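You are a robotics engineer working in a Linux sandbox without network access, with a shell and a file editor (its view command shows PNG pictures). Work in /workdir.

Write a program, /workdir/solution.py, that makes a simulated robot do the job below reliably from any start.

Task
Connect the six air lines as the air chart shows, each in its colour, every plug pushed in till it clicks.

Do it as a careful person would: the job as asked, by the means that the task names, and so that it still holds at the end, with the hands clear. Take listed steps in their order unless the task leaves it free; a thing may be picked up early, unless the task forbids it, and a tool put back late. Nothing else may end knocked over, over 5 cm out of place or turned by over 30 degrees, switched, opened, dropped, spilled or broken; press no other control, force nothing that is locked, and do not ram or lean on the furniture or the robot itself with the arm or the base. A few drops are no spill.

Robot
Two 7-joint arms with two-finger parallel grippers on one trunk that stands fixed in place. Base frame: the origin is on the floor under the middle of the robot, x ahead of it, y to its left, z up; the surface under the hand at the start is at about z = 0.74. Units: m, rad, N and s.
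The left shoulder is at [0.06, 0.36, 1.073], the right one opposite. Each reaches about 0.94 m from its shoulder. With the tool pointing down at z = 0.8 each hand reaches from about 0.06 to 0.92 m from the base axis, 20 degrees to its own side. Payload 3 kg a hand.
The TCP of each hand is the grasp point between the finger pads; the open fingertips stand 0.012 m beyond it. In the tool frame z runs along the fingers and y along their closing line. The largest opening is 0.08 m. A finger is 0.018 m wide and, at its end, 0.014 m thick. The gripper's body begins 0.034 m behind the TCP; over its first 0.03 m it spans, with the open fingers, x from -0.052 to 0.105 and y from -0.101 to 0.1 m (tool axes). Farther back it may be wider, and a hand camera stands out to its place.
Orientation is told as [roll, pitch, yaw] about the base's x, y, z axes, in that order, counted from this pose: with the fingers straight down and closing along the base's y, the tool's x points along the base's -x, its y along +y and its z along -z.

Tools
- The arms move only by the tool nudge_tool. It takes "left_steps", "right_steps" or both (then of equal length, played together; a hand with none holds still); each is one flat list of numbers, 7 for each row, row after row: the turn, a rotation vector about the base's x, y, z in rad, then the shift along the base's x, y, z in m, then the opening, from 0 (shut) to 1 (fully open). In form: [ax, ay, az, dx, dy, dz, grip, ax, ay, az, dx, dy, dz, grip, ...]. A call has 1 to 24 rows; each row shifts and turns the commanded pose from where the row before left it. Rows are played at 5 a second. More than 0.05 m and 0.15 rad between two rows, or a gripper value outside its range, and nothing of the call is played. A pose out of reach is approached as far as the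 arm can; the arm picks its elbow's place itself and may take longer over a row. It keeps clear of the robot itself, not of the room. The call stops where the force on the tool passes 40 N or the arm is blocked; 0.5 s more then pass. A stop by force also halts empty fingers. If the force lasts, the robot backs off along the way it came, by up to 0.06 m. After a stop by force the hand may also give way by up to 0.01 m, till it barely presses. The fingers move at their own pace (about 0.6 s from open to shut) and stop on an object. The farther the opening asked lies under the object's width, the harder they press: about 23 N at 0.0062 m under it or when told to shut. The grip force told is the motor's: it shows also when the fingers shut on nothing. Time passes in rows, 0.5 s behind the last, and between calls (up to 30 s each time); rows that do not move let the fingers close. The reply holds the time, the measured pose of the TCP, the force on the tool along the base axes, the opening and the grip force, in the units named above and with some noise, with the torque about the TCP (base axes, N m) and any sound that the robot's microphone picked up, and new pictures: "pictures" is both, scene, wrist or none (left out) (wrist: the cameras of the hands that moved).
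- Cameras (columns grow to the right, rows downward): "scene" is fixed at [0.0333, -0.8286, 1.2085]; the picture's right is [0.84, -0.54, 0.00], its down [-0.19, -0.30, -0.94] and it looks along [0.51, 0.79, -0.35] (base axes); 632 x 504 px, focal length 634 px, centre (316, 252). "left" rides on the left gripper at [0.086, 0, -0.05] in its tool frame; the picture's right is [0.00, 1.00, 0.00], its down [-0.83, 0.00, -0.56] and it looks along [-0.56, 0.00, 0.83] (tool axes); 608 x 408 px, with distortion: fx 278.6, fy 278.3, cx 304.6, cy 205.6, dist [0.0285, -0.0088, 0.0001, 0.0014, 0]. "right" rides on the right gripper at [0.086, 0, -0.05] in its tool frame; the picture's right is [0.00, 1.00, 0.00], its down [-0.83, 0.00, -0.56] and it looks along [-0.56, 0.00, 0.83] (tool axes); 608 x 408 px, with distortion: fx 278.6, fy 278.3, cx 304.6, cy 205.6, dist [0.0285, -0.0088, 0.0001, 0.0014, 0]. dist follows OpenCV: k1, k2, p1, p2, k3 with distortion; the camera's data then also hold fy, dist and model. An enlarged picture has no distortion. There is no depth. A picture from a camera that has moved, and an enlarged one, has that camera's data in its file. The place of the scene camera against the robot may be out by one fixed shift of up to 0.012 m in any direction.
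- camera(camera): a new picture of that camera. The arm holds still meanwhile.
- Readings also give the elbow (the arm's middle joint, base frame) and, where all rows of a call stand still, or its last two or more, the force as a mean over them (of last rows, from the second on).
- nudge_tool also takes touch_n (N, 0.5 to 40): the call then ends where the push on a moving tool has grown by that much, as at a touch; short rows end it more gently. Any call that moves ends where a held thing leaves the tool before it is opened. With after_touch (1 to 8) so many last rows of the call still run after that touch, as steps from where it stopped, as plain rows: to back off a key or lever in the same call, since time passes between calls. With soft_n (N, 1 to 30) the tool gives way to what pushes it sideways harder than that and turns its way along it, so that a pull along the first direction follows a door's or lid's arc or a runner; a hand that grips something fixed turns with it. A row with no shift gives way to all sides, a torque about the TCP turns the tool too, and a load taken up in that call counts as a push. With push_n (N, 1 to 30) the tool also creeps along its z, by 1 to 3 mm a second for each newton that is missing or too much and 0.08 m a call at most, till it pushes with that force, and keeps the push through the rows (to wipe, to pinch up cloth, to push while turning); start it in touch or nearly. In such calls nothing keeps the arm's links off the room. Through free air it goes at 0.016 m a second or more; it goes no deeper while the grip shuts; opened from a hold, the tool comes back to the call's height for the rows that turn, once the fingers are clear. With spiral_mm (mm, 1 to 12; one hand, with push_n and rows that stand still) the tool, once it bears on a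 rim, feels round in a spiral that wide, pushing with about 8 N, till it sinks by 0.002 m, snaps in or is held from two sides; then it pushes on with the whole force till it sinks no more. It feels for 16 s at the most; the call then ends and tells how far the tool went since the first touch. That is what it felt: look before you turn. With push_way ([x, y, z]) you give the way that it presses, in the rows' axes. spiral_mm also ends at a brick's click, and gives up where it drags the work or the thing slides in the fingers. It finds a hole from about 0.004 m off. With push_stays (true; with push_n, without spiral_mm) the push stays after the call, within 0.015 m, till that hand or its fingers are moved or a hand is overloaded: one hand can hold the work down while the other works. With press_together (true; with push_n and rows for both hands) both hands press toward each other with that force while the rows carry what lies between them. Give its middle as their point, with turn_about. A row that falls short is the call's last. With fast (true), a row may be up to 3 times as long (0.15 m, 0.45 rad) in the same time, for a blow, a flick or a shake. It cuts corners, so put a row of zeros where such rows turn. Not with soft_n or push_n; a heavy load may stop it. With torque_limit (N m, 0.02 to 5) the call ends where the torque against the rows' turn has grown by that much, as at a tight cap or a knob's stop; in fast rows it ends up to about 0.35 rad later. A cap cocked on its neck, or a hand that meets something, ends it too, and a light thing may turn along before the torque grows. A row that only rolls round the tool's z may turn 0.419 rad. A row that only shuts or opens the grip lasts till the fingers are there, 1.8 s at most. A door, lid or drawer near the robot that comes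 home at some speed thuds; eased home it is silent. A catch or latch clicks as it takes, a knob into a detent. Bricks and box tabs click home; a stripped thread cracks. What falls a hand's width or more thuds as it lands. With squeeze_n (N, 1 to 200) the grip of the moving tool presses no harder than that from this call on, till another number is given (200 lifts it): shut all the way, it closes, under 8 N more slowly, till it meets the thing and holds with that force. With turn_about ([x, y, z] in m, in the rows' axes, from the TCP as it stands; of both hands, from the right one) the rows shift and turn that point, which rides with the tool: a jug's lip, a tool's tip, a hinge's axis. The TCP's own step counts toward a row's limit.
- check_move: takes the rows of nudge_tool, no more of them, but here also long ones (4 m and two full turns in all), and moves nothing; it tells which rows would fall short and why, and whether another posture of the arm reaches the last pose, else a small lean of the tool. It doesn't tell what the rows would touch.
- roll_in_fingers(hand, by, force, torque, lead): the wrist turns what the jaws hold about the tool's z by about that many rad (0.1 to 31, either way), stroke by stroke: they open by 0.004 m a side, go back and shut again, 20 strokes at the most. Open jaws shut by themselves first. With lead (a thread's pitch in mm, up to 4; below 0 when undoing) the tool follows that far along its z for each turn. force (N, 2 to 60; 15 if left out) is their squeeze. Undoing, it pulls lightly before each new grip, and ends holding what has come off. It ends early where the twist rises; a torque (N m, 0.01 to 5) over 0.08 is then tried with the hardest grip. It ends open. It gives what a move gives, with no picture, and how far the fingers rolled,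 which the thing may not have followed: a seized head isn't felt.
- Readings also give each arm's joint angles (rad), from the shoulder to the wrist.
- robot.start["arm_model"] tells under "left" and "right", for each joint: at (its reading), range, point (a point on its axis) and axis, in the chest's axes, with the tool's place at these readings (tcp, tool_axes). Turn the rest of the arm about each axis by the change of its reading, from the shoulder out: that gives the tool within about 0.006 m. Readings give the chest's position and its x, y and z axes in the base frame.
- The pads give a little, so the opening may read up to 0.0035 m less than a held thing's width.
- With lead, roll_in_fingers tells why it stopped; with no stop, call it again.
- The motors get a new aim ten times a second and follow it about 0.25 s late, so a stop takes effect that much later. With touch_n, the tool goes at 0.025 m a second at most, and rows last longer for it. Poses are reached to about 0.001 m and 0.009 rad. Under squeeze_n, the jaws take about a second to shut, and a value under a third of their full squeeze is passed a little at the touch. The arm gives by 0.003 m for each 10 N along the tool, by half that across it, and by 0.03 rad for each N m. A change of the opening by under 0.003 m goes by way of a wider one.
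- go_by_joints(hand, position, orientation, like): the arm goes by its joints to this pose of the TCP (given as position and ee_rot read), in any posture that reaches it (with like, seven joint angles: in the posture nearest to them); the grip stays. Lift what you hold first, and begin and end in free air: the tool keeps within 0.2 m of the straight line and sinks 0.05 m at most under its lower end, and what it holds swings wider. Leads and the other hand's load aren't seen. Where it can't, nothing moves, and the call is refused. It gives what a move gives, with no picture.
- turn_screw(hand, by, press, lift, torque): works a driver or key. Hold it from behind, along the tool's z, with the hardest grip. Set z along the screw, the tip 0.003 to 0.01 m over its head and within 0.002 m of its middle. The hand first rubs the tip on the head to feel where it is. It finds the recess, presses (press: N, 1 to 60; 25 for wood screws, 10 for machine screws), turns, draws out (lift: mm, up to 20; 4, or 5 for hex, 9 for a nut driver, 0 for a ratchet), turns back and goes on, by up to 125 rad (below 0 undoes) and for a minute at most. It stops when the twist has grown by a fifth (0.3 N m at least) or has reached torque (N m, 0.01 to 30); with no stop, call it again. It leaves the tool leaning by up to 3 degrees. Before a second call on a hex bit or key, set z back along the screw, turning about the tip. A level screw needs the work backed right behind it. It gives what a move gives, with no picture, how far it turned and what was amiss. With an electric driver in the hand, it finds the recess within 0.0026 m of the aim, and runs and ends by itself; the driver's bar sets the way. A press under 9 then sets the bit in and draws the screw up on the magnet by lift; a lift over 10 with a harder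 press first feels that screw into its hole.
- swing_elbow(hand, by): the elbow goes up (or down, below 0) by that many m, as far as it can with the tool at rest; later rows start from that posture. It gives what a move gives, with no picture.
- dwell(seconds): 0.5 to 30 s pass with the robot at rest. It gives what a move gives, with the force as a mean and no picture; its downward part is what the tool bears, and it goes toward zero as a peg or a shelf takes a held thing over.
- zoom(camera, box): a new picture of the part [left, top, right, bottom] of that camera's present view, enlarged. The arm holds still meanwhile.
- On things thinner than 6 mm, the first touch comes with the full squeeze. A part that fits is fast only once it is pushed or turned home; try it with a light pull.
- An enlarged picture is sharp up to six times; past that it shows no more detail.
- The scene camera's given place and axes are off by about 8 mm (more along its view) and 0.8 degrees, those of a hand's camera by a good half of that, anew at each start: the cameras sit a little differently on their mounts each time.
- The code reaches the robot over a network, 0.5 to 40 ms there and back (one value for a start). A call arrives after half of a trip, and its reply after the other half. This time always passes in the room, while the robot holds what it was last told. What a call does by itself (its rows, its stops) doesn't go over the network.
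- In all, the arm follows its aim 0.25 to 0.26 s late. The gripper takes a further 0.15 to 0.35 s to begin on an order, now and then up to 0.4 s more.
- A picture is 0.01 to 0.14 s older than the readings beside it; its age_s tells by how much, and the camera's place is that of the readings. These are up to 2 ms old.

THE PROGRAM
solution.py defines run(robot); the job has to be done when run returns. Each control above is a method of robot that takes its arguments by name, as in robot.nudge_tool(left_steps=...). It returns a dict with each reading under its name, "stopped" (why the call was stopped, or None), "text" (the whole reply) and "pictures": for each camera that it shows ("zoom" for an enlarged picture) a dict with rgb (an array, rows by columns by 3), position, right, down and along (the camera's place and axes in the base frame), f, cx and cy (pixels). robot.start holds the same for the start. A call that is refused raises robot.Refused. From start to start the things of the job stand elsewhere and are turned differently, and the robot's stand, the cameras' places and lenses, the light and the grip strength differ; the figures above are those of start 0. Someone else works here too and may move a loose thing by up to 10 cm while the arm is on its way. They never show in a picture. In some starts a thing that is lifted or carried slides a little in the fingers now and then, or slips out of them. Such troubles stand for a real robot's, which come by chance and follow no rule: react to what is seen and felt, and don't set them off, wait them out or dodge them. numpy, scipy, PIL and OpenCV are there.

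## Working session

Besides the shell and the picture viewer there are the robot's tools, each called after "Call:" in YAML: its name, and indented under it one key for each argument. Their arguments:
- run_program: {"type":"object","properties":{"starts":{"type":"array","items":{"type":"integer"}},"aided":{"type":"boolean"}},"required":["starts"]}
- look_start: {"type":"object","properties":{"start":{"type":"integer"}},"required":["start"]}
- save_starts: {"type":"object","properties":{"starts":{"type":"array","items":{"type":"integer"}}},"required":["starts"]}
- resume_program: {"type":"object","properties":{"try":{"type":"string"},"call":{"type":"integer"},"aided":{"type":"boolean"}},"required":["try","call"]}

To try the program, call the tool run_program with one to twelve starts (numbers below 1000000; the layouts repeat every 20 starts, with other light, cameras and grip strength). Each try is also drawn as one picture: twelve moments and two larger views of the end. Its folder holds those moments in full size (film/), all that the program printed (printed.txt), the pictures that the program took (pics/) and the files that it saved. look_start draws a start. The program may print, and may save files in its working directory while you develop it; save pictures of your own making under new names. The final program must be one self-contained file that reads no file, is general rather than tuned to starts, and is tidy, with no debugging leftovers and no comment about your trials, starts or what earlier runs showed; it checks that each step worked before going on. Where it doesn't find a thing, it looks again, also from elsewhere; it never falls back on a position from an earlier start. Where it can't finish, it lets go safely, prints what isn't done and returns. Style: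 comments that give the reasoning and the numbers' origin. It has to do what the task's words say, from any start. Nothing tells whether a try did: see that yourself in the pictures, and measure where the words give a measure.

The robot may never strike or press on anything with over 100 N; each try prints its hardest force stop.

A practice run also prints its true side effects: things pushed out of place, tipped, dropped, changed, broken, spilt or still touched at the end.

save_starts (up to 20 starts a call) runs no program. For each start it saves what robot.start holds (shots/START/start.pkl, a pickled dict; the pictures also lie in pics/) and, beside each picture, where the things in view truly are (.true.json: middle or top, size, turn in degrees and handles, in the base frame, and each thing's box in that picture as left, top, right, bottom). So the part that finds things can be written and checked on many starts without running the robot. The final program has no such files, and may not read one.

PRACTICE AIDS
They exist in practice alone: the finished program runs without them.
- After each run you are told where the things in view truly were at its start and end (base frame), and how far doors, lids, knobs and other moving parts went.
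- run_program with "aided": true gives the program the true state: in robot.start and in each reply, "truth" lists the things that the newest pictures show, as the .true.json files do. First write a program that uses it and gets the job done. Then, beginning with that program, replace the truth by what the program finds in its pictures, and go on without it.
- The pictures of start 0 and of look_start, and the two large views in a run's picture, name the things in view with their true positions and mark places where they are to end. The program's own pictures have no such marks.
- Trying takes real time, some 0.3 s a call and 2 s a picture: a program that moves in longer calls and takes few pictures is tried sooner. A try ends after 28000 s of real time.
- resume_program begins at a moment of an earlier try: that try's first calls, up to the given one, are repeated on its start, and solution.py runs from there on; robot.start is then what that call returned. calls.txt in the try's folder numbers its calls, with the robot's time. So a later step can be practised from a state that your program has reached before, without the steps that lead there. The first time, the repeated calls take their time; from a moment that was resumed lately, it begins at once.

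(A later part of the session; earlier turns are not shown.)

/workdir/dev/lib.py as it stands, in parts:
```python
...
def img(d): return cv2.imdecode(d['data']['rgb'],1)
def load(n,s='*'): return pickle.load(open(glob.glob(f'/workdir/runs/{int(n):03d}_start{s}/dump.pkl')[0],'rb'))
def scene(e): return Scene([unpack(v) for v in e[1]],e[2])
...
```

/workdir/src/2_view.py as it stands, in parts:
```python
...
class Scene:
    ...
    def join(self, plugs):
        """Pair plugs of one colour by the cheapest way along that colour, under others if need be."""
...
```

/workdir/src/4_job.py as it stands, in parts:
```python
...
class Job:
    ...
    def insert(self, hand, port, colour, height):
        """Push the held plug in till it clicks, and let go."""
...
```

View /workdir/runs/016_start6/film.png

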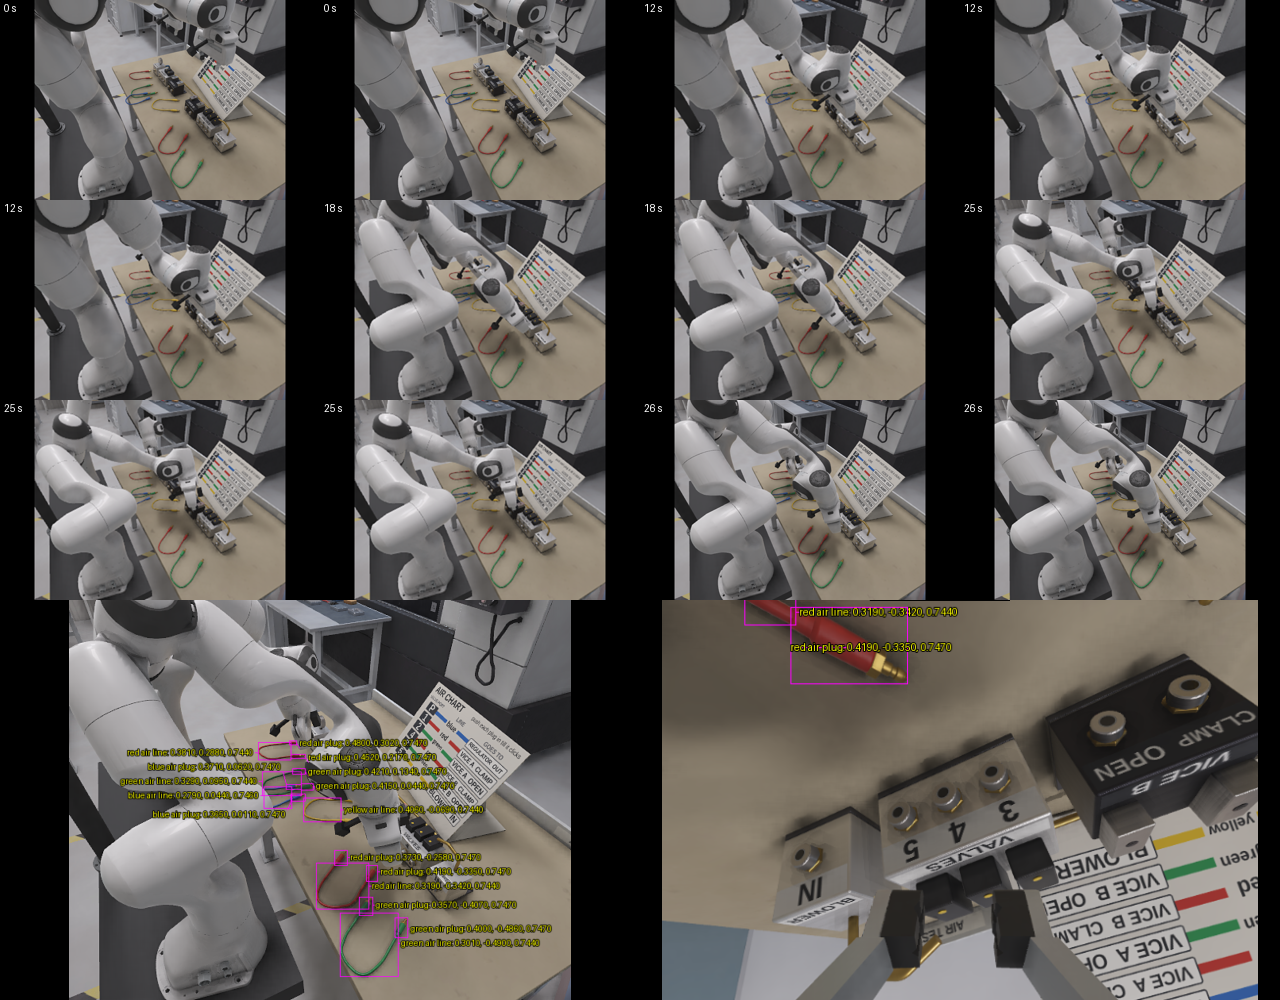

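```bash
cd /workdir; ls runs/016_start6 runs/016_start6/pics; cat runs/016_start6/printed.txt | head -20; sed -n 1,60p runs/016_start4/log.txt | cut -c1-330
```

```text
runs/016_start6:
calls.txt
dump.pkl
film
film.png
log.txt
pics
printed.txt
solution.py

runs/016_start6/pics:
000_left.json
000_left.png
000_right.json
000_right.png
000_scene.json
000_scene.png
001_left.json
001_left.png
001_right.json
001_right.png
002_left.json
002_left.png
002_right.json
002_right.png
004_left.json
004_left.png
004_right.json
004_right.png
006_left.json
006_left.png
006_right.json
006_right.png
007_left.json
007_left.png
007_right.json
007_right.png
008_left.json
008_left.png
008_right.json
008_right.png
010_left.json
010_left.png
010_right.json
010_right.png
Stopped: the left hand fell short
Not done: the blue line from P to REGULATOR OUT.
Not done: the red line from 1 to VICE A CLAMP.
Not done: the green line from 2 to VICE A OPEN.
Not done: the red line from 4 to VICE B CLAMP.
Not done: the green line from 3 to VICE B OPEN.
Not done: the yellow line from 5 to BLOWER IN.
row [ 0.66  -0.055  0.   ]
cal left True [ 0.6525 -0.0506  0.7417  0.0013  0.0026 -0.0008  0.0088  0.0083 -0.0015  0.001 ]
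cal right True [ 0.6532 -0.0498  0.7402  0.0025 -0.0018  0.001   0.0074 -0.0021  0.0098 -0.0062]
LOOK call 8 t 35.7 dump 3 in 0 r(-76,-172,-69)(-136,-209,-57) | r(-16,422,-15)(-40,336,-15) | g(-140,-291,-9)(-155,-379,-9) | g(-34,203,-13)(-53,115,-12) | b(-166,107,3) | y(-84,-10,16)(-63,-115,7)<r
  located ('r', [-16.2, 423.9, 4.8], -16, 0, 0.001) dump 4 [('r', [0.3, -0.2, 0.5], 0, 0)]
  took call 15 left [ -25.   426.4   14.1    3.    -7.  -270.3] w 0.0118 [('r', [9.4, -0.3, -8.8], -1, 0)] dump 5
  lay [-0.05  0.5   0.  ]
   call 20 ['stopped in row 10 (left hand): touch; '] {'touch_n': 4} F [0.7, -0.4, 0.0] w 0.0118 [-50.6 499.9  14.2   3.    3.    1.7]
LOOK call 23 t 68.5 dump 6 in 0 r(-76,-172,-68)(-137,-209,-58) | r(-42,497,0)(-33,422,6) | g(-140,-290,-9)(-155,-379,-9) | g(-35,203,-12)(-54,115,-12) | b(-167,106,3)<g | y(-84,-10,16)(-64,-115,7)<r
  located ('g', [-33.9, 204.7, 4.3], -12, 0, 0.002) dump 7 [('g', [-0.3, -0.2, 1.0], 0, 0)]
MISHAP call 26 the green line is not where it was seen
LOOK call 27 t 81.5 dump 8 in 0 r(-75,-171,-68)(-136,-208,-58) | r(-42,497,0)(-33,422,6) | g(-139,-290,-10)(-154,-378,-9) | g(-34,203,-13)(-54,115,-13) | b(-173,196,3)(-167,107,3)<g | y(-84,-9,15)(-64,-114,8)<r
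  located ('g', [-53.7, 116.3, 4.5], -12, 1, 0.001) dump 9 [('g', [0.2, 0.4, 0.8], 0, 0)]
  took call 34 left [ -61.   118.4   12.     0.     2.  -217.3] w 0.0122 [('g', [7.8, -0.0, -6.7], -1, 0)] dump 10
  lay [ 0.03    0.46   -1.5708]
LOOK call 42 t 118.9 dump 11 in 0 r(-76,-171,-68)(-136,-208,-57) | r(-41,497,0)(-32,422,6) | g(-140,-290,-9)(-155,-378,-9) | g(104,444,-98)(28,452,-93) | b(-172,196,3)(-166,107,3) | y(-84,-9,15)(-64,-114,8)<r
  located ('b', [-174.1, 197.3, 5.2], 4, 1, 0.005) dump 12 [('b', [0.8, 0.5, 0.1], 0, 0)]
  took call 49 left [-183.6  195.7   13.7   -7.     2.    63.7] w 0.0118 [('b', [10.3, -0.5, -8.4], -1, 0)] dump 13
  landing [] dump 14 [('b', [9.8, 0.2, -9.1], -1, 0), ('b', [-26.3, -123.1, -50.1], -26, 0), ('r', [89.3, 73.7, -50.1], 7, 0)]
  offset [-0.8637  0.3937]
  insert call 54 left [-60.6 349.2  50.4   0.    4.    0.7] w 0.0118 [('b', [9.5, -0.5, -9.1], 0, 0)] dump 15
   call 59 ['heard: snap', 'stopped in row 17 (left hand): touch; '] {'touch_n': 17} F [0.4, -0.1, -0.3] w 0.0118 [-20.1 350.3  43.3   4.    0.    3.7]
LOOK call 62 t 156.8 dump 16 in 1 r(-76,-172,-68)(-136,-209,-58) | r(-43,497,0)(-33,421,6) | g(-140,-290,-9)(-155,-378,-10) | g(103,444,-99)(27,452,-93) | b*(-101,203,-50) | y(-84,-9,16)(-64,-114,7)<r
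  located ('b', [-101.1, 205.1, 5.3], -50, 1, 0.005) dump 17 [('b', [-0.0, 1.0, 0.0], 0, 0)]
  took call 69 left [-106.5  210.6   15.2    2.     0.  -870.3] w 0.0117 [('b', [7.8, 0.2, -9.9], 0, 0)] dump 18
  offset [-2.0183  0.0318]
  insert call 71 left [-55.5 268.9  81.1  -5.    0.    0.7] w 0.0117 [('b', [7.3, -0.2, -9.8], 0, 0)] dump 19
   call 76 ['heard: snap', 'stopped in row 20 (left hand): touch; '] {'touch_n': 17} F [-2.6, 3.1, 1.6] w 0.0117 [-17.5 269.5  44.4   0.    3.    1.7]
LOOK call 79 t 189.0 dump 20 in 2 r(-76,-172,-69)(-136,-209,-57) | r(-43,497,0)(-34,422,6) | g(-140,-290,-9)(-155,-379,-10) | g(102,444,-98)(27,452,-90) | y(-84,-10,15)(-64,-115,7)<r
  located ('r', [-41.0, 499.7, 4.0], 0, 1, 0.001) dump 21 [('r', [0.1, -0.0, 1.4], 0, 0)]
  took call 86 left [-52.3 501.7  12.8  -2.    0.    5.7] w 0.0119 [('r', [10.4, -0.1, -7.5], 1, 0)] dump 22
  landing [] dump 23 [('b', [109.5, 34.2, -20.7], 0, 0), ('r', [10.6, 0.0, -7.7], 0, 0), ('r', [-33.1, -128.1, -49.7], -30, 0)]
  offset [-0.5697  0.4849]
  insert call 91 left [-58.8 233.8  51.7  -5.    0.    3.7] w 0.0119 [('r', [10.6, -0.2, -7.4], 0, 0)] dump 24
   call 96 ['heard: snap', 'stopped in row 18 (left hand): touch; '] {'touch_n': 17} F [-0.8, 0.9, -3.3] w 0.0119 [-20.9 235.2  42.8   4.    4.    5.7]
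LOOK call 99 t 228.0 dump 25 in 3 r*(-99,85,-49) | r(-76,-172,-68)(-137,-210,-57) | g(-140,-291,-9)(-155,-379,-8) | g(103,444,-98)(28,452,-90) | y(-85,-10,15)(-65,-115,8)<r
  located ('r', [-98.3, 85.7, 4.5], -50, 1, 0.001) dump 26 [('r', [-0.9, 0.5, 0.9], 0, 0)]
  took call 106 left [-102.3   91.6   11.7    2.    -5.  -867.3] w 0.0118 [('r', [6.3, -0.2, -6.4], 0, 0)] dump 27
  offset [-1.1806 -0.8216]
  insert call 108 left [-57.9 128.1  80.6  -2.    1.   -1.3] w 0.0118 [('r', [6.5, -0.4, -7.3], -1, 0)] dump 28
   call 113 ['heard: snap', 'stopped in row 20 (left hand): touch; '] {'touch_n': 17} F [-3.9, 3.3, 0.5] w 0.0118 [-16.9 129.2  41.1   7.    2.    3.7]
LOOK call 116 t 262.1 dump 29 in 4 r(-76,-172,-69)(-136,-209,-57) | g(-140,-290,-9)(-155,-379,-9) | g(103,444,-99)(28,453,-93) | y(-84,-10,16)(-64,-115,7)<r
  located ('g', [104.4, 444.9, 5.4], -98, 1, 0.002) dump 30 [('g', [-0.6, 0.6, -0.0], 0, 0)]
  took call 123 left [  107.6   454.7    13.8     2.     -1.  -1718.3] w 0.0119 [('g', [9.3, -0.1, -8.5], 0, 1)] dump 31
  landing [('g', [-113.4, 106.6, 6.5], -6, 0, 0.009)] dump 32 [('b', [109.0, 70.2, -20.7], 0, 0), ('r', [109.0, 36.2, -20.7], 1, 0), ('r', [109.0, -69.8, -20.7], 0, 0), ('g', [9.0, 0.2, -8.7], 0, 1), ('g', [8.0, -93.8, -49.7], -6, 0)]
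  landing [('g', [-110.8, 106.6, 6.5], -5, 0, 0.01)] dump 33 [('b', [108.9, 69.4, -19.3], 0, 0), ('r', [108.9, 35.4, -19.3], 1, 0), ('r', [108.9, -70.6, -19.3], 0, 0), ('g', [8.9, 0.4, -8.3], 0, 1), ('g', [9.9, -93.6, -48.3], -5, 0)]
  landing [('g', [-113.5, 106.8, 6.5], -8, 0, 0.01)] dump 34 [('b', [110.3, 65.9, -22.6], 0, 0), ('r', [110.3, 31.9, -22.6], 1, 0), ('r', [110.1, -74.1, -22.6], 0, 0), ('g', [9.2, 0.1, -8.6], 0, 1), ('g', [8.0, -96.9, -51.6], -8, 0)]
  offset [ 0.5739 -2.2433]
  insert call 133 left [-58.3 198.4  47.9   0.    0.    0.7] w 0.0119 [('g', [9.0, 0.3, -8.6], 0, 1)] dump 35
   call 138 ['stopped in row 15 (left hand): touch; '] {'touch_n': 17} F [2.8, -0.2, -1.0] w 0.0119 [-22.2 201.3  41.7   4.    3.    1.7]
   call 139 [] {'soft_n': 2} F [2.8, -0.2, 0.9] w 0.0119 [-22.3 201.5  41.4   0.   -5.   -6.3]
   call 140 ['heard: snap', 'stopped in row 10 (left hand): touch; '] {'touch_n': 21} F [-1.0, 0.8, 2.6] w 0.0119 [-19.6 201.5  42.    3.    3.   -5.3]
LOOK call 143 t 325.1 dump 36 in 5 r(-75,-172,-69)(-136,-210,-57) | g*(-64,74,-30) | g(-140,-291,-9)(-155,-379,-9) | y(-82,-9,15)(-64,-115,8)<r
  located ('g', [-66.1, 74.6, 6.6], -31, 1, 0.004) dump 37 [('g', [1.4, 0.9, -1.2], 0, 0)]
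  took call 150 left [ -72.    80.4   12.9    0.    -4.  -533.3] w 0.0119 [('g', [9.8, 0.3, -7.6], 0, 0)] dump 38
  offset [1.5171 1.5462]
  insert call 152 left [-54.3  85.8  82.8   2.    3.    0.7] w 0.0118 [('g', [9.9, -0.1, -8.5], 0, 0)] dump 39
   call 157 ['heard: snap', 'stopped in row 17 (left hand): touch; '] {'touch_n': 17} F [-1.3, -0.3, -0.4] w 0.0118 [-20.1  85.4  42.5   0.    4.   -1.3]
LOOK call 160 t 356.4 dump 40 in 6 r(-76,-172,-69)(-136,-209,-57) | g(-140,-290,-9)(-155,-378,-9) | y(-84,-10,15)(-64,-114,7)<r
  located ('g', [-140.8, -290.9, 5.3], -9, 1, 0.003) dump 41 [('g', [-0.2, 0.1, 1.5], -1, 0)]
```

```bash
cd /workdir; for s in 0 3 4 5 7 8 9; do echo == $s; grep -E "landing|draw_back|LOOK" runs/016_start$s/log.txt | awk '/landing/{ if ($2=="[]") printf "o"; else printf "C"; next} /draw_back/{printf " DRAW "; next} /LOOK/{ if (match($0,/[a-z]\*\([-0-9,]*\)/)) printf " %s |", substr($0,RSTART,RLENGTH)}'; echo; done; cat dev/lib.py; python - <<'P'
import json,glob
for s in range(20):
    d=json.load(open(glob.glob(f'/workdir/shots/{s}/pics/*scene.true.json')[0]))
    ts=d if isinstance(d,list) else d.get('things',d)
    print(s, sorted({t['name'] for t in ts}) if s==0 else '', [(t['name'],t.get('centre',t.get('middle'))) for t in ts if 'air line' not in t['name'] and 'plug' not in t['name']][:2])
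P
```

```text
== 0
CCC b*(-56,227,-26) |Co r*(-102,91,-49) |o g*(-102,56,-51) |o r*(-82,-218,-40) |o g*(-91,-274,-46) |o y*(-101,-410,-49) |
== 3
o b*(-97,201,-47) |o r*(-103,89,-49) |o g*(-98,56,-48) |Co r*(-102,-225,-49) |o g*(-89,-273,-45) |CCC y*(-60,-397,-29) |
== 4
o b*(-101,203,-50) |o r*(-99,85,-49) |CCC g*(-64,74,-30) |o r*(-99,-231,-49) |o g*(-98,-273,-50) |o y*(-100,-411,-49) |
== 5
Co b*(-100,208,-49) |o r*(-92,87,-47) |o g*(-101,55,-50) |o r*(-104,-231,-51) |Co g*(-99,-272,-49) |o y*(-101,-413,-49) |
== 7
o b*(-113,201,-55) |CCC r*(-52,115,-23) |o g*(-99,54,-50) |CCC r*(-48,-204,-21) |o g*(-95,-273,-47) |CCC y*(-62,-397,-31) |
== 8
o b*(-96,205,-48) |o r*(-106,88,-51) |o g*(-96,56,-48) |CCo r*(-102,-226,-50) |CC g*(-50,-247,-22) | DRAW  g*(-95,-279,-52) |CCC y*(-50,-386,-25) |
== 9
CCC b*(-49,230,-23) |o r*(-106,89,-51) |o g*(-93,56,-46) |CCC r*(-56,-205,-25) |o g*(-50,-247,-23) | DRAW  g*(-89,-273,-47) |o y*(-100,-411,-49) |
import sys,pickle,glob,time; sys.path.insert(0,'/workdir')
from core import *
np.set_printoptions(precision=4,suppress=True,linewidth=170)
class H:
    def __init__(s,cal,tint=None,side=None): s.calibration=np.array(cal,float); s.bench_tint=tint; s.side=side
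def unpack(d): return View({**d['data'],'rgb':cv2.imdecode(d['data']['rgb'],1)[:,:,::-1]},H(d['cal'],d['tint'],d['side']))
def img(d): return cv2.imdecode(d['data']['rgb'],1)
def load(n,s='*'): return pickle.load(open(glob.glob(f'/workdir/runs/{int(n):03d}_start{s}/dump.pkl')[0],'rb'))
def scene(e): return Scene([unpack(v) for v in e[1]],e[2])
def draw(s,scale=1.0,yr=(.66,-.66),marks=True):
    cells=grid(np.arange(.2,-.34,-.001/scale),np.arange(yr[0],yr[1],-.001/scale),[HOSE_R])[:,:,0]
    im=np.nan_to_num(np.where(cells[...,1:2]>0,*(v.colours(cells) for v in s.views)))[:,:,::-1].astype(np.uint8).copy()
    px=lambda p:(int((yr[0]-p[1])*1000*scale),int((.2-p[0])*1000*scale))
    for l in s.lines if marks else []:
        for p in l.course[::3]: cv2.circle(im,px(p),0,(255,255,255),-1)
        for k,p in enumerate(l.plugs):
            if p.port: continue
            cv2.line(im,px(p.at(0)),px(p.at(.04)),(255,0,255) if k else (255,255,0),1);cv2.putText(im,'%d'%(p.misfit*100),px(p.at(.045)),0,.35,(0,0,0))
        if l.under: cv2.putText(im,l.colour[0]+'<'+''.join(o.colour[0] for o in l.under),px(l.course.mean(0)),0,.45,(0,0,0),1)
    return im
0 ['blue air line', 'blue air plug', 'green air line', 'green air plug', 'red air line', 'red air plug', 'yellow air line'] []
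1  []
2  []
3  []
4  []
5  []
6  []
7  []
8  []
9  []
10  []
11  []
12  []
13  []
14  []
15  []
16  []
17  []
18  []
19  []
```

```bash
cd /workdir; cat > dev/slides.py <<'P'
import re,sys,glob,ast
import numpy as np
for f in sorted(glob.glob(f'runs/{sys.argv[1]}_start*/log.txt')):
    last=None; out=[]; prev=None; moved=[]
    for l in open(f):
        m=re.match(r'\s+(took|insert) call (\d+).*? w ([\d.]+) (\[.*\]) dump',l)
        if m:
            t=ast.literal_eval(m.group(4))
            t=min(t,key=lambda q:np.linalg.norm(np.array(q[1])-[9,0,-8])) if t else None
            if m.group(1)=='took': last=t
            elif t and last:
                d=np.array(t[1])-last[1]; out.append('%.1f/%d'%(np.abs(d).max(),abs(t[2]-last[2])+abs(t[3]-last[3])))
        if l.startswith('LOOK'):
            ps=[(c[0],int(a),int(b)) for c in l.split(' in ')[1].split(' ',1)[1].split(' | ') for a,b in re.findall(r'\((-?\d+),(-?\d+),',c)] if '(' in l else []
            if prev is not None:
                gone=[p for p in prev if not any(p[0]==q[0] and np.hypot(p[1]-q[1],p[2]-q[2])<8 for q in ps)]
                cols={p[0] for p in gone}
                if len(cols)>1: moved.append((l.split()[2],gone))
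            prev=ps
    print(f.split('/')[1],' '.join(out)); [print('    ',m) for m in moved]
P
python dev/slides.py 016; python dev/slides.py 009
```

```text
016_start0 1.0/0 0.5/1 0.5/1 0.5/0 0.5/0 0.5/2 0.6/0 0.5/0 0.3/1 0.7/0
     ('199', [('r', -102, -338), ('r', -91, -365), ('y', 123, -441)])
     ('219', [('r', -93, -324), ('r', -89, -399), ('y', 124, -452)])
016_start3 1.1/0 0.8/0 0.2/1 0.6/1 1.0/0 0.6/1 0.6/2 0.5/0 0.5/0 0.4/0
016_start4 0.8/1 0.5/0 0.2/1 0.9/1 0.4/0 0.9/0 0.7/0 0.5/1 0.6/0 0.4/0
016_start5 1.0/1 0.3/0 0.6/0 0.9/0 0.8/1 0.5/1 0.6/1 0.5/1 0.4/1 0.3/1
016_start6 
016_start7 0.7/4 0.9/1 0.2/0 0.7/0 0.3/0 0.2/1 0.5/1 1.0/0 0.3/0 0.5/5
     ('158', [('r', 37, 501), ('r', 12, 409), ('g', -122, 482)])
016_start8 0.7/1 0.7/0 0.7/0 0.5/1 0.4/2 0.5/0 0.8/2 0.9/2 0.8/1 0.6/1
016_start9 0.8/0 0.3/0 0.9/1 0.3/0 0.6/0 1.4/1 0.9/0 0.4/0 0.5/0 0.5/0Traceback (most recent call last):
  File "/workdir/dev/slides.py", line 14, in <module>
    ps=[(c[0],int(a),int(b)) for c in l.split(' in ')[1].split(' ',1)[1].split(' | ') for a,b in re.findall(r'\((-?\d+),(-?\d+),',c)] if '(' in l else []
                                      ~~~~~~~~~~~~~~~^^^
IndexError: list index out of range
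```

```bash
cd /workdir; grep -E "LOOK|took|lay " runs/016_start0/log.txt | sed -n 1,200p | cut -c1-260 | awk '/call 1[6-9][0-9]|call 2[0-3][0-9]|lay/' | tail -22; echo; grep -E "LOOK|took|lay " runs/016_start7/log.txt | cut -c1-300 | head -34
```

```text
  lay [-0.12    0.45   -1.5708]
  lay [-0.171 -0.36   0.   ]
  took call 161 right [ -52.3 -223.1   13.     3.     0.  -430.8] w 0.0122 [('g', [8.5, 0.2, -6.6], 1, 0)] dump 41
  lay [-0.03 -0.47  0.  ]
LOOK call 169 t 373.6 dump 42 in 6 r(-102,-338,16)(-91,-365,42) | g(-21,-466,2)(-12,-547,6) | y(-125,-29,9)(-114,-118,6)
  took call 176 right [-134.9  -29.9   13.3   -2.     0.   124.2] w 0.012 [] dump 44
  lay [ 0.05   -0.46    1.5708]
LOOK call 184 t 410.7 dump 45 in 6 r(-102,-338,16)(-91,-365,42) | g(-21,-466,3)(-12,-547,6) | y(48,-450,90)(123,-441,96)
  took call 191 right [ -98.9 -371.5   13.7   -2.     2.   756.2] w 0.0123 [('r', [20.7, 27.2, -7.3], -27, 0), ('r', [10.2, 0.0, -7.3], 0, 0)] dump 47
  lay [-0.1 -0.4  0. ]
LOOK call 199 t 443.3 dump 48 in 6 r(-93,-324,-1)(-89,-399,1) | g(-21,-465,2)(-12,-547,6) | y(48,-450,90)(124,-452,103)
  took call 206 right [-102.8 -324.2   13.7    5.     2.   -16.8] w 0.0124 [('r', [10.3, -0.1, -7.3], 0, 0)] dump 50
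LOOK call 219 t 482.3 dump 53 in 7 r*(-82,-218,-40) | g(-21,-465,3)(-11,-547,6) | y(49,-450,91)(123,-440,98)
  took call 226 right [ -90.2 -211.3   12.4    0.     0.  -706.8] w 0.0123 [('r', [10.5, -0.5, -7.0], -1, 0)] dump 55
LOOK call 236 t 511.7 dump 57 in 8 g(-20,-466,2)(-11,-548,5) | y(49,-450,89)(124,-441,98)

LOOK call 22 t 92.2 dump 7 in 0 r(-117,-75,15)(-91,-161,18) | r(38,502,-19)(10,417,-19) | g(-161,-285,-30)(-207,-363,-31) | g(-56,259,3)(-51,169,3) | b(-124,120,-8)(-137,31,-7)<y | y(-22,58,-28)(-65,-21,-27)
  took call 29 left [-66.9 258.   13.3  -2.    0.   68.2] w 0.0118 [('g', [9.6, 0.1, -8.2], 0, 0)] dump 9
  lay [-0.09  0.54  0.  ]
LOOK call 37 t 126.8 dump 10 in 0 r(-117,-75,16)(-90,-161,18) | r(40,502,-15)(13,415,-15)<g | g(-161,-285,-30)(-207,-363,-31) | g(-80,539,-2)(-82,462,3) | b(-125,121,-8)(-136,32,-8)<y | y(-22,58,-28)(-65,-20,-27)
  took call 44 right [ -73.7  -17.5   11.8   -5.    -5.  -483.6] w 0.012 [] dump 12
  lay [-0.06 -0.5   0.  ]
LOOK call 53 t 164.0 dump 13 in 0 r(-117,-75,16)(-90,-160,18) | r(39,502,-15)(13,415,-15)<g | g(-161,-285,-32)(-207,-363,-31) | g(-80,539,-1)(-82,462,3) | b(-125,121,-7)(-136,32,-7) | y(-45,-424,-8)(-49,-499,-1)
  took call 60 left [-135.9  121.6   13.2    2.     0.  -139.8] w 0.0119 [('b', [8.4, -0.4, -8.1], 1, 0)] dump 15
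LOOK call 73 t 204.8 dump 18 in 1 r(-116,-75,17)(-90,-160,17) | r(40,501,-15)(13,414,-15)<g | g(-160,-285,-30)(-206,-362,-31) | g(-80,538,-3)(-82,461,3) | b*(-113,201,-55) | y(-44,-423,-7)(-48,-498,-1)
  took call 80 left [-117.9  208.    13.8    2.    -2.  -973.8] w 0.0117 [('b', [6.7, 0.8, -8.7], 0, 0)] dump 20
LOOK call 90 t 236.8 dump 22 in 2 r(-117,-75,16)(-90,-161,16) | r(39,501,-16)(13,415,-15)<g | g(-161,-285,-31)(-207,-362,-31) | g(-80,539,-3)(-82,462,3) | y(-44,-424,-8)(-49,-499,-1)
  took call 96 left [-124.4  456.5   13.1    4.     4.   116.2] w 0.0051 [] dump 24
  lay [-0.121  0.47   0.   ]
LOOK call 104 t 266.3 dump 25 in 2 r(-117,-75,16)(-90,-160,18) | r(39,501,-17)(11,412,-18)<g | g(-161,-285,-30)(-207,-362,-31) | g(-74,458,-52)(-113,409,-36) | y(-45,-424,-8)(-49,-499,0)
  took call 111 left [-120.1  415.3   12.4    5.     0.  -605.8] w 0.0119 [('g', [8.3, 0.4, -7.3], 1, 0)] dump 27
  lay [-0.09  0.47  0.  ]
LOOK call 119 t 299.3 dump 28 in 2 r(-117,-74,17)(-90,-160,18) | r(36,501,-11)(12,410,-12)<g | g(-161,-285,-30)(-207,-362,-31) | g(-83,552,-2)(-82,466,0) | y(-44,-423,-8)(-48,-499,0)
  took call 126 left [-92.5 553.1  12.9   2.   -5.  -24.8] w 0.0117 [('g', [9.7, 0.0, -7.8], 0, 0)] dump 30
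  lay [-0.11  0.55  0.  ]
LOOK call 134 t 331.1 dump 31 in 2 r(-117,-75,16)(-91,-161,16) | r(37,501,-11)(12,409,-13) | g(-161,-285,-31)(-207,-363,-31) | g(-112,546,-13)(-122,482,2) | y(-45,-424,-7)(-49,-499,-1)
  took call 141 left [  30.7  504.3   13.2    0.    -2.  -186.8] w 0.0118 [('r', [7.6, -0.2, -8.1], 0, 0)] dump 33
LOOK call 158 t 390.2 dump 38 in 3 r*(-52,115,-23) | r(-117,-76,16)(-90,-161,18) | g(-161,-286,-31)(-206,-363,-31) | g(-112,547,-12)(-127,456,-13) | y(-45,-424,-7)(-49,-500,0)
  took call 165 left [ -60.2  118.6   13.5    0.     0.  -399.8] w 0.0118 [('r', [8.1, 0.4, -8.4], 0, 0)] dump 40
LOOK call 175 t 420.9 dump 42 in 4 r(-117,-74,18)(-90,-160,18) | g(-160,-285,-31)(-206,-362,-31) | g(-112,547,-12)(-128,456,-13) | y(-44,-423,-8)(-48,-498,0)
  took call 182 left [-122.3  549.8   13.9    0.     2.  -191.8] w 0.0118 [('g', [10.7, 0.1, -8.8], 0, 0)] dump 44
LOOK call 195 t 462.3 dump 47 in 5 r(-117,-74,18)(-90,-160,18) | g*(-99,54,-50) | g(-161,-285,-31)(-207,-362,-31) | y(-45,-423,-7)(-49,-498,-1)
  took call 202 left [-105.6   61.6   10.9    3.    -2.  -865.8] w 0.0122 [('g', [8.9, 0.1, -5.8], 1, 0)] dump 49
LOOK call 212 t 493.8 dump 51 in 6 r(-118,-75,16)(-90,-160,17) | g(-161,-285,-31)(-207,-362,-31) | y(-45,-423,-7)(-49,-499,-2)
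  took call 219 right [-170.3 -281.3   13.5    2.     0.  -526.6] w 0.0117 [('g', [9.9, -0.0, -7.4], 0, 0)] dump 53
  lay [ 0.02   -0.46    1.5708]
LOOK call 228 t 532.8 dump 54 in 6 r(-117,-75,16)(-90,-161,19) | g(21,-449,89)(93,-436,98) | y(-45,-424,-7)(-49,-499,0)
  took call 235 right [-126.6  -77.1   13.6    0.    -6.   305.4] w 0.0115 [('r', [9.2, 0.0, -7.5], 1, 0)] dump 56
LOOK call 252 t 586.7 dump 61 in 7 r*(-48,-204,-21) | g(20,-448,91)(92,-436,98) | y(-45,-423,-7)(-49,-498,-1)
  took call 259 right [ -57.9 -203.4   13.5    3.     2.  -383.6] w 0.0121 [('r', [9.9, -0.2, -7.4], -1, 0)] dump 63
```

```bash
cd /workdir; python - <<'P'
import sys; sys.path.insert(0,'dev')
from lib import *
D=load(16,4)
ims=[]
for k,e in enumerate(D):
    if e[0]=='inhand' and k in (13,15,18,19,31,35,38,39):
        im=img(e[1][0])[120:330,200:410].copy(); im=cv2.resize(im,None,fx=1.5,fy=1.5); cv2.putText(im,'%d %s'%(k,e[4]),(3,14),0,.5,(255,255,255),1); ims.append(im)
cv2.imwrite('v/w.png',np.vstack([np.hstack(ims[:4]),np.hstack(ims[4:])]))
P
cat dev/exp.sh dev/exp_head.py; python -c "
import json
for n in ('008','010'):
    d=json.load(open(f'/workdir/runs/016_start6/pics/{n}_left.json')); print(d)"
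```

```text
#!/bin/bash
# exp.sh file : solution = core + dev wrapper pieces + experiment
cd /workdir; cat src/[1-5]*.py > core.py; cat core.py dev/exp_head.py $1 > solution.py; python -m py_compile solution.py

np.set_printoptions(suppress=True, linewidth=200, precision=4)
def setup(robot, cl, cr):
    j = Job(robot); j.left.calibration = np.array(cl); j.right.calibration = np.array(cr)
    return j
def tr(j, h, colour, tag, cam='scene'):
    r = j.arms.robot.camera(camera=cam); p = h.pose
    out = []
    for t in r['truth']:
        if 'plug' in t['name'] and t['name'].startswith(colour):
            c = np.array(t['centre']) - np.r_[h.calibration[:2], .74] - [p[0], p[1], 0]
            if np.linalg.norm(c[:2]) < .25: out.append(((c * 1000).round().astype(int).tolist(), int(t['yaw'] + 90), int(t['tilt'] - 90)))
    print(tag, (p[:3] * 1000).round(), out)
{'position': [0.4117, 0.2346, 0.8921], 'right': [0.5371, 0.7784, -0.3247], 'down': [0.6481, -0.1344, 0.7496], 'along': [0.5399, -0.6131, -0.5767], 'f': 278.6, 'cx': 304.6, 'cy': 205.6, 'fy': 278.3, 'dist': [0.0285, -0.0088, 0.0001, 0.0014, 0], 'model': 'radial', 'age_s': 0.023}
{'position': [0.3724, 0.1661, 0.8859], 'right': [0.4191, 0.9016, 0.1072], 'down': [0.4985, -0.3271, 0.8028], 'along': [0.7589, -0.283, -0.5866], 'f': 278.6, 'cx': 304.6, 'cy': 205.6, 'fy': 278.3, 'dist': [0.0285, -0.0088, 0.0001, 0.0014, 0], 'model': 'radial', 'age_s': 0.028}
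```

View /workdir/v/w.png

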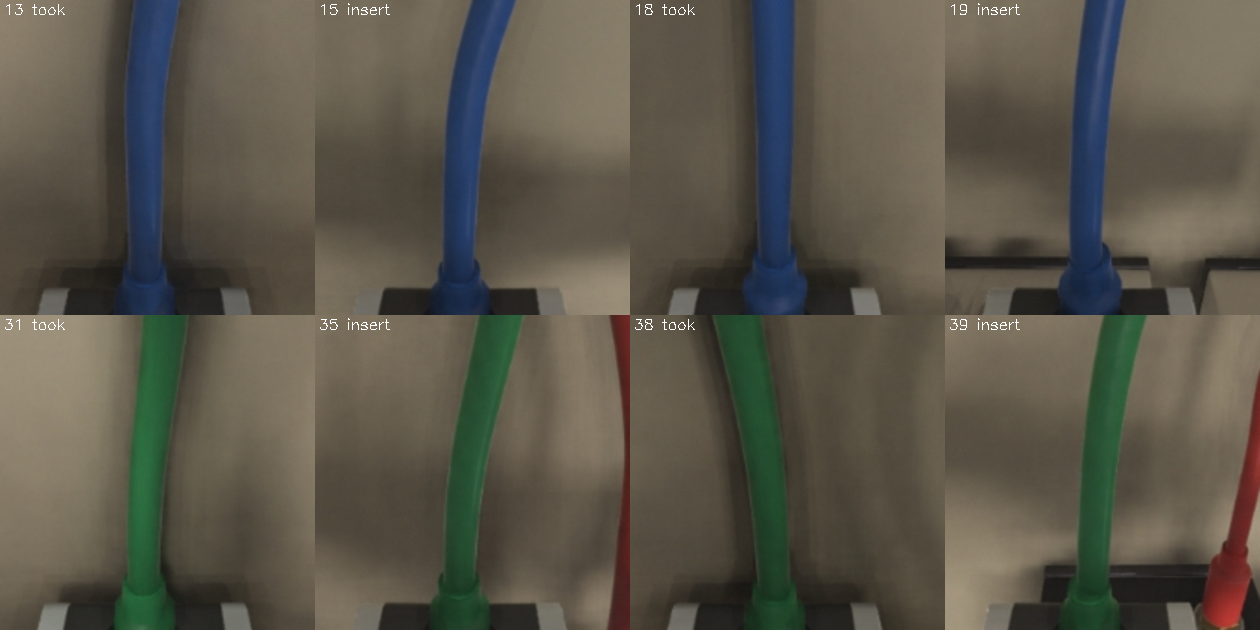

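```bash
cd /workdir; python - <<'P'
import sys; sys.path.insert(0,'dev')
from lib import *
D=load(16,4)
ims=[]
for k,e in enumerate(D):
    if e[0]=='inhand' and k in (13,15,18,19,31,35,38,39):
        im=img(e[1][0])[268:408,240:365].copy(); im=cv2.resize(im,None,fx=2.5,fy=2.5); cv2.putText(im,'%d %s'%(k,e[4]),(3,14),0,.5,(255,255,255),1); ims.append(im)
cv2.imwrite('v/w.png',np.vstack([np.hstack(ims[:4]),np.hstack(ims[4:])]))
P
```

```text
(no output)
```

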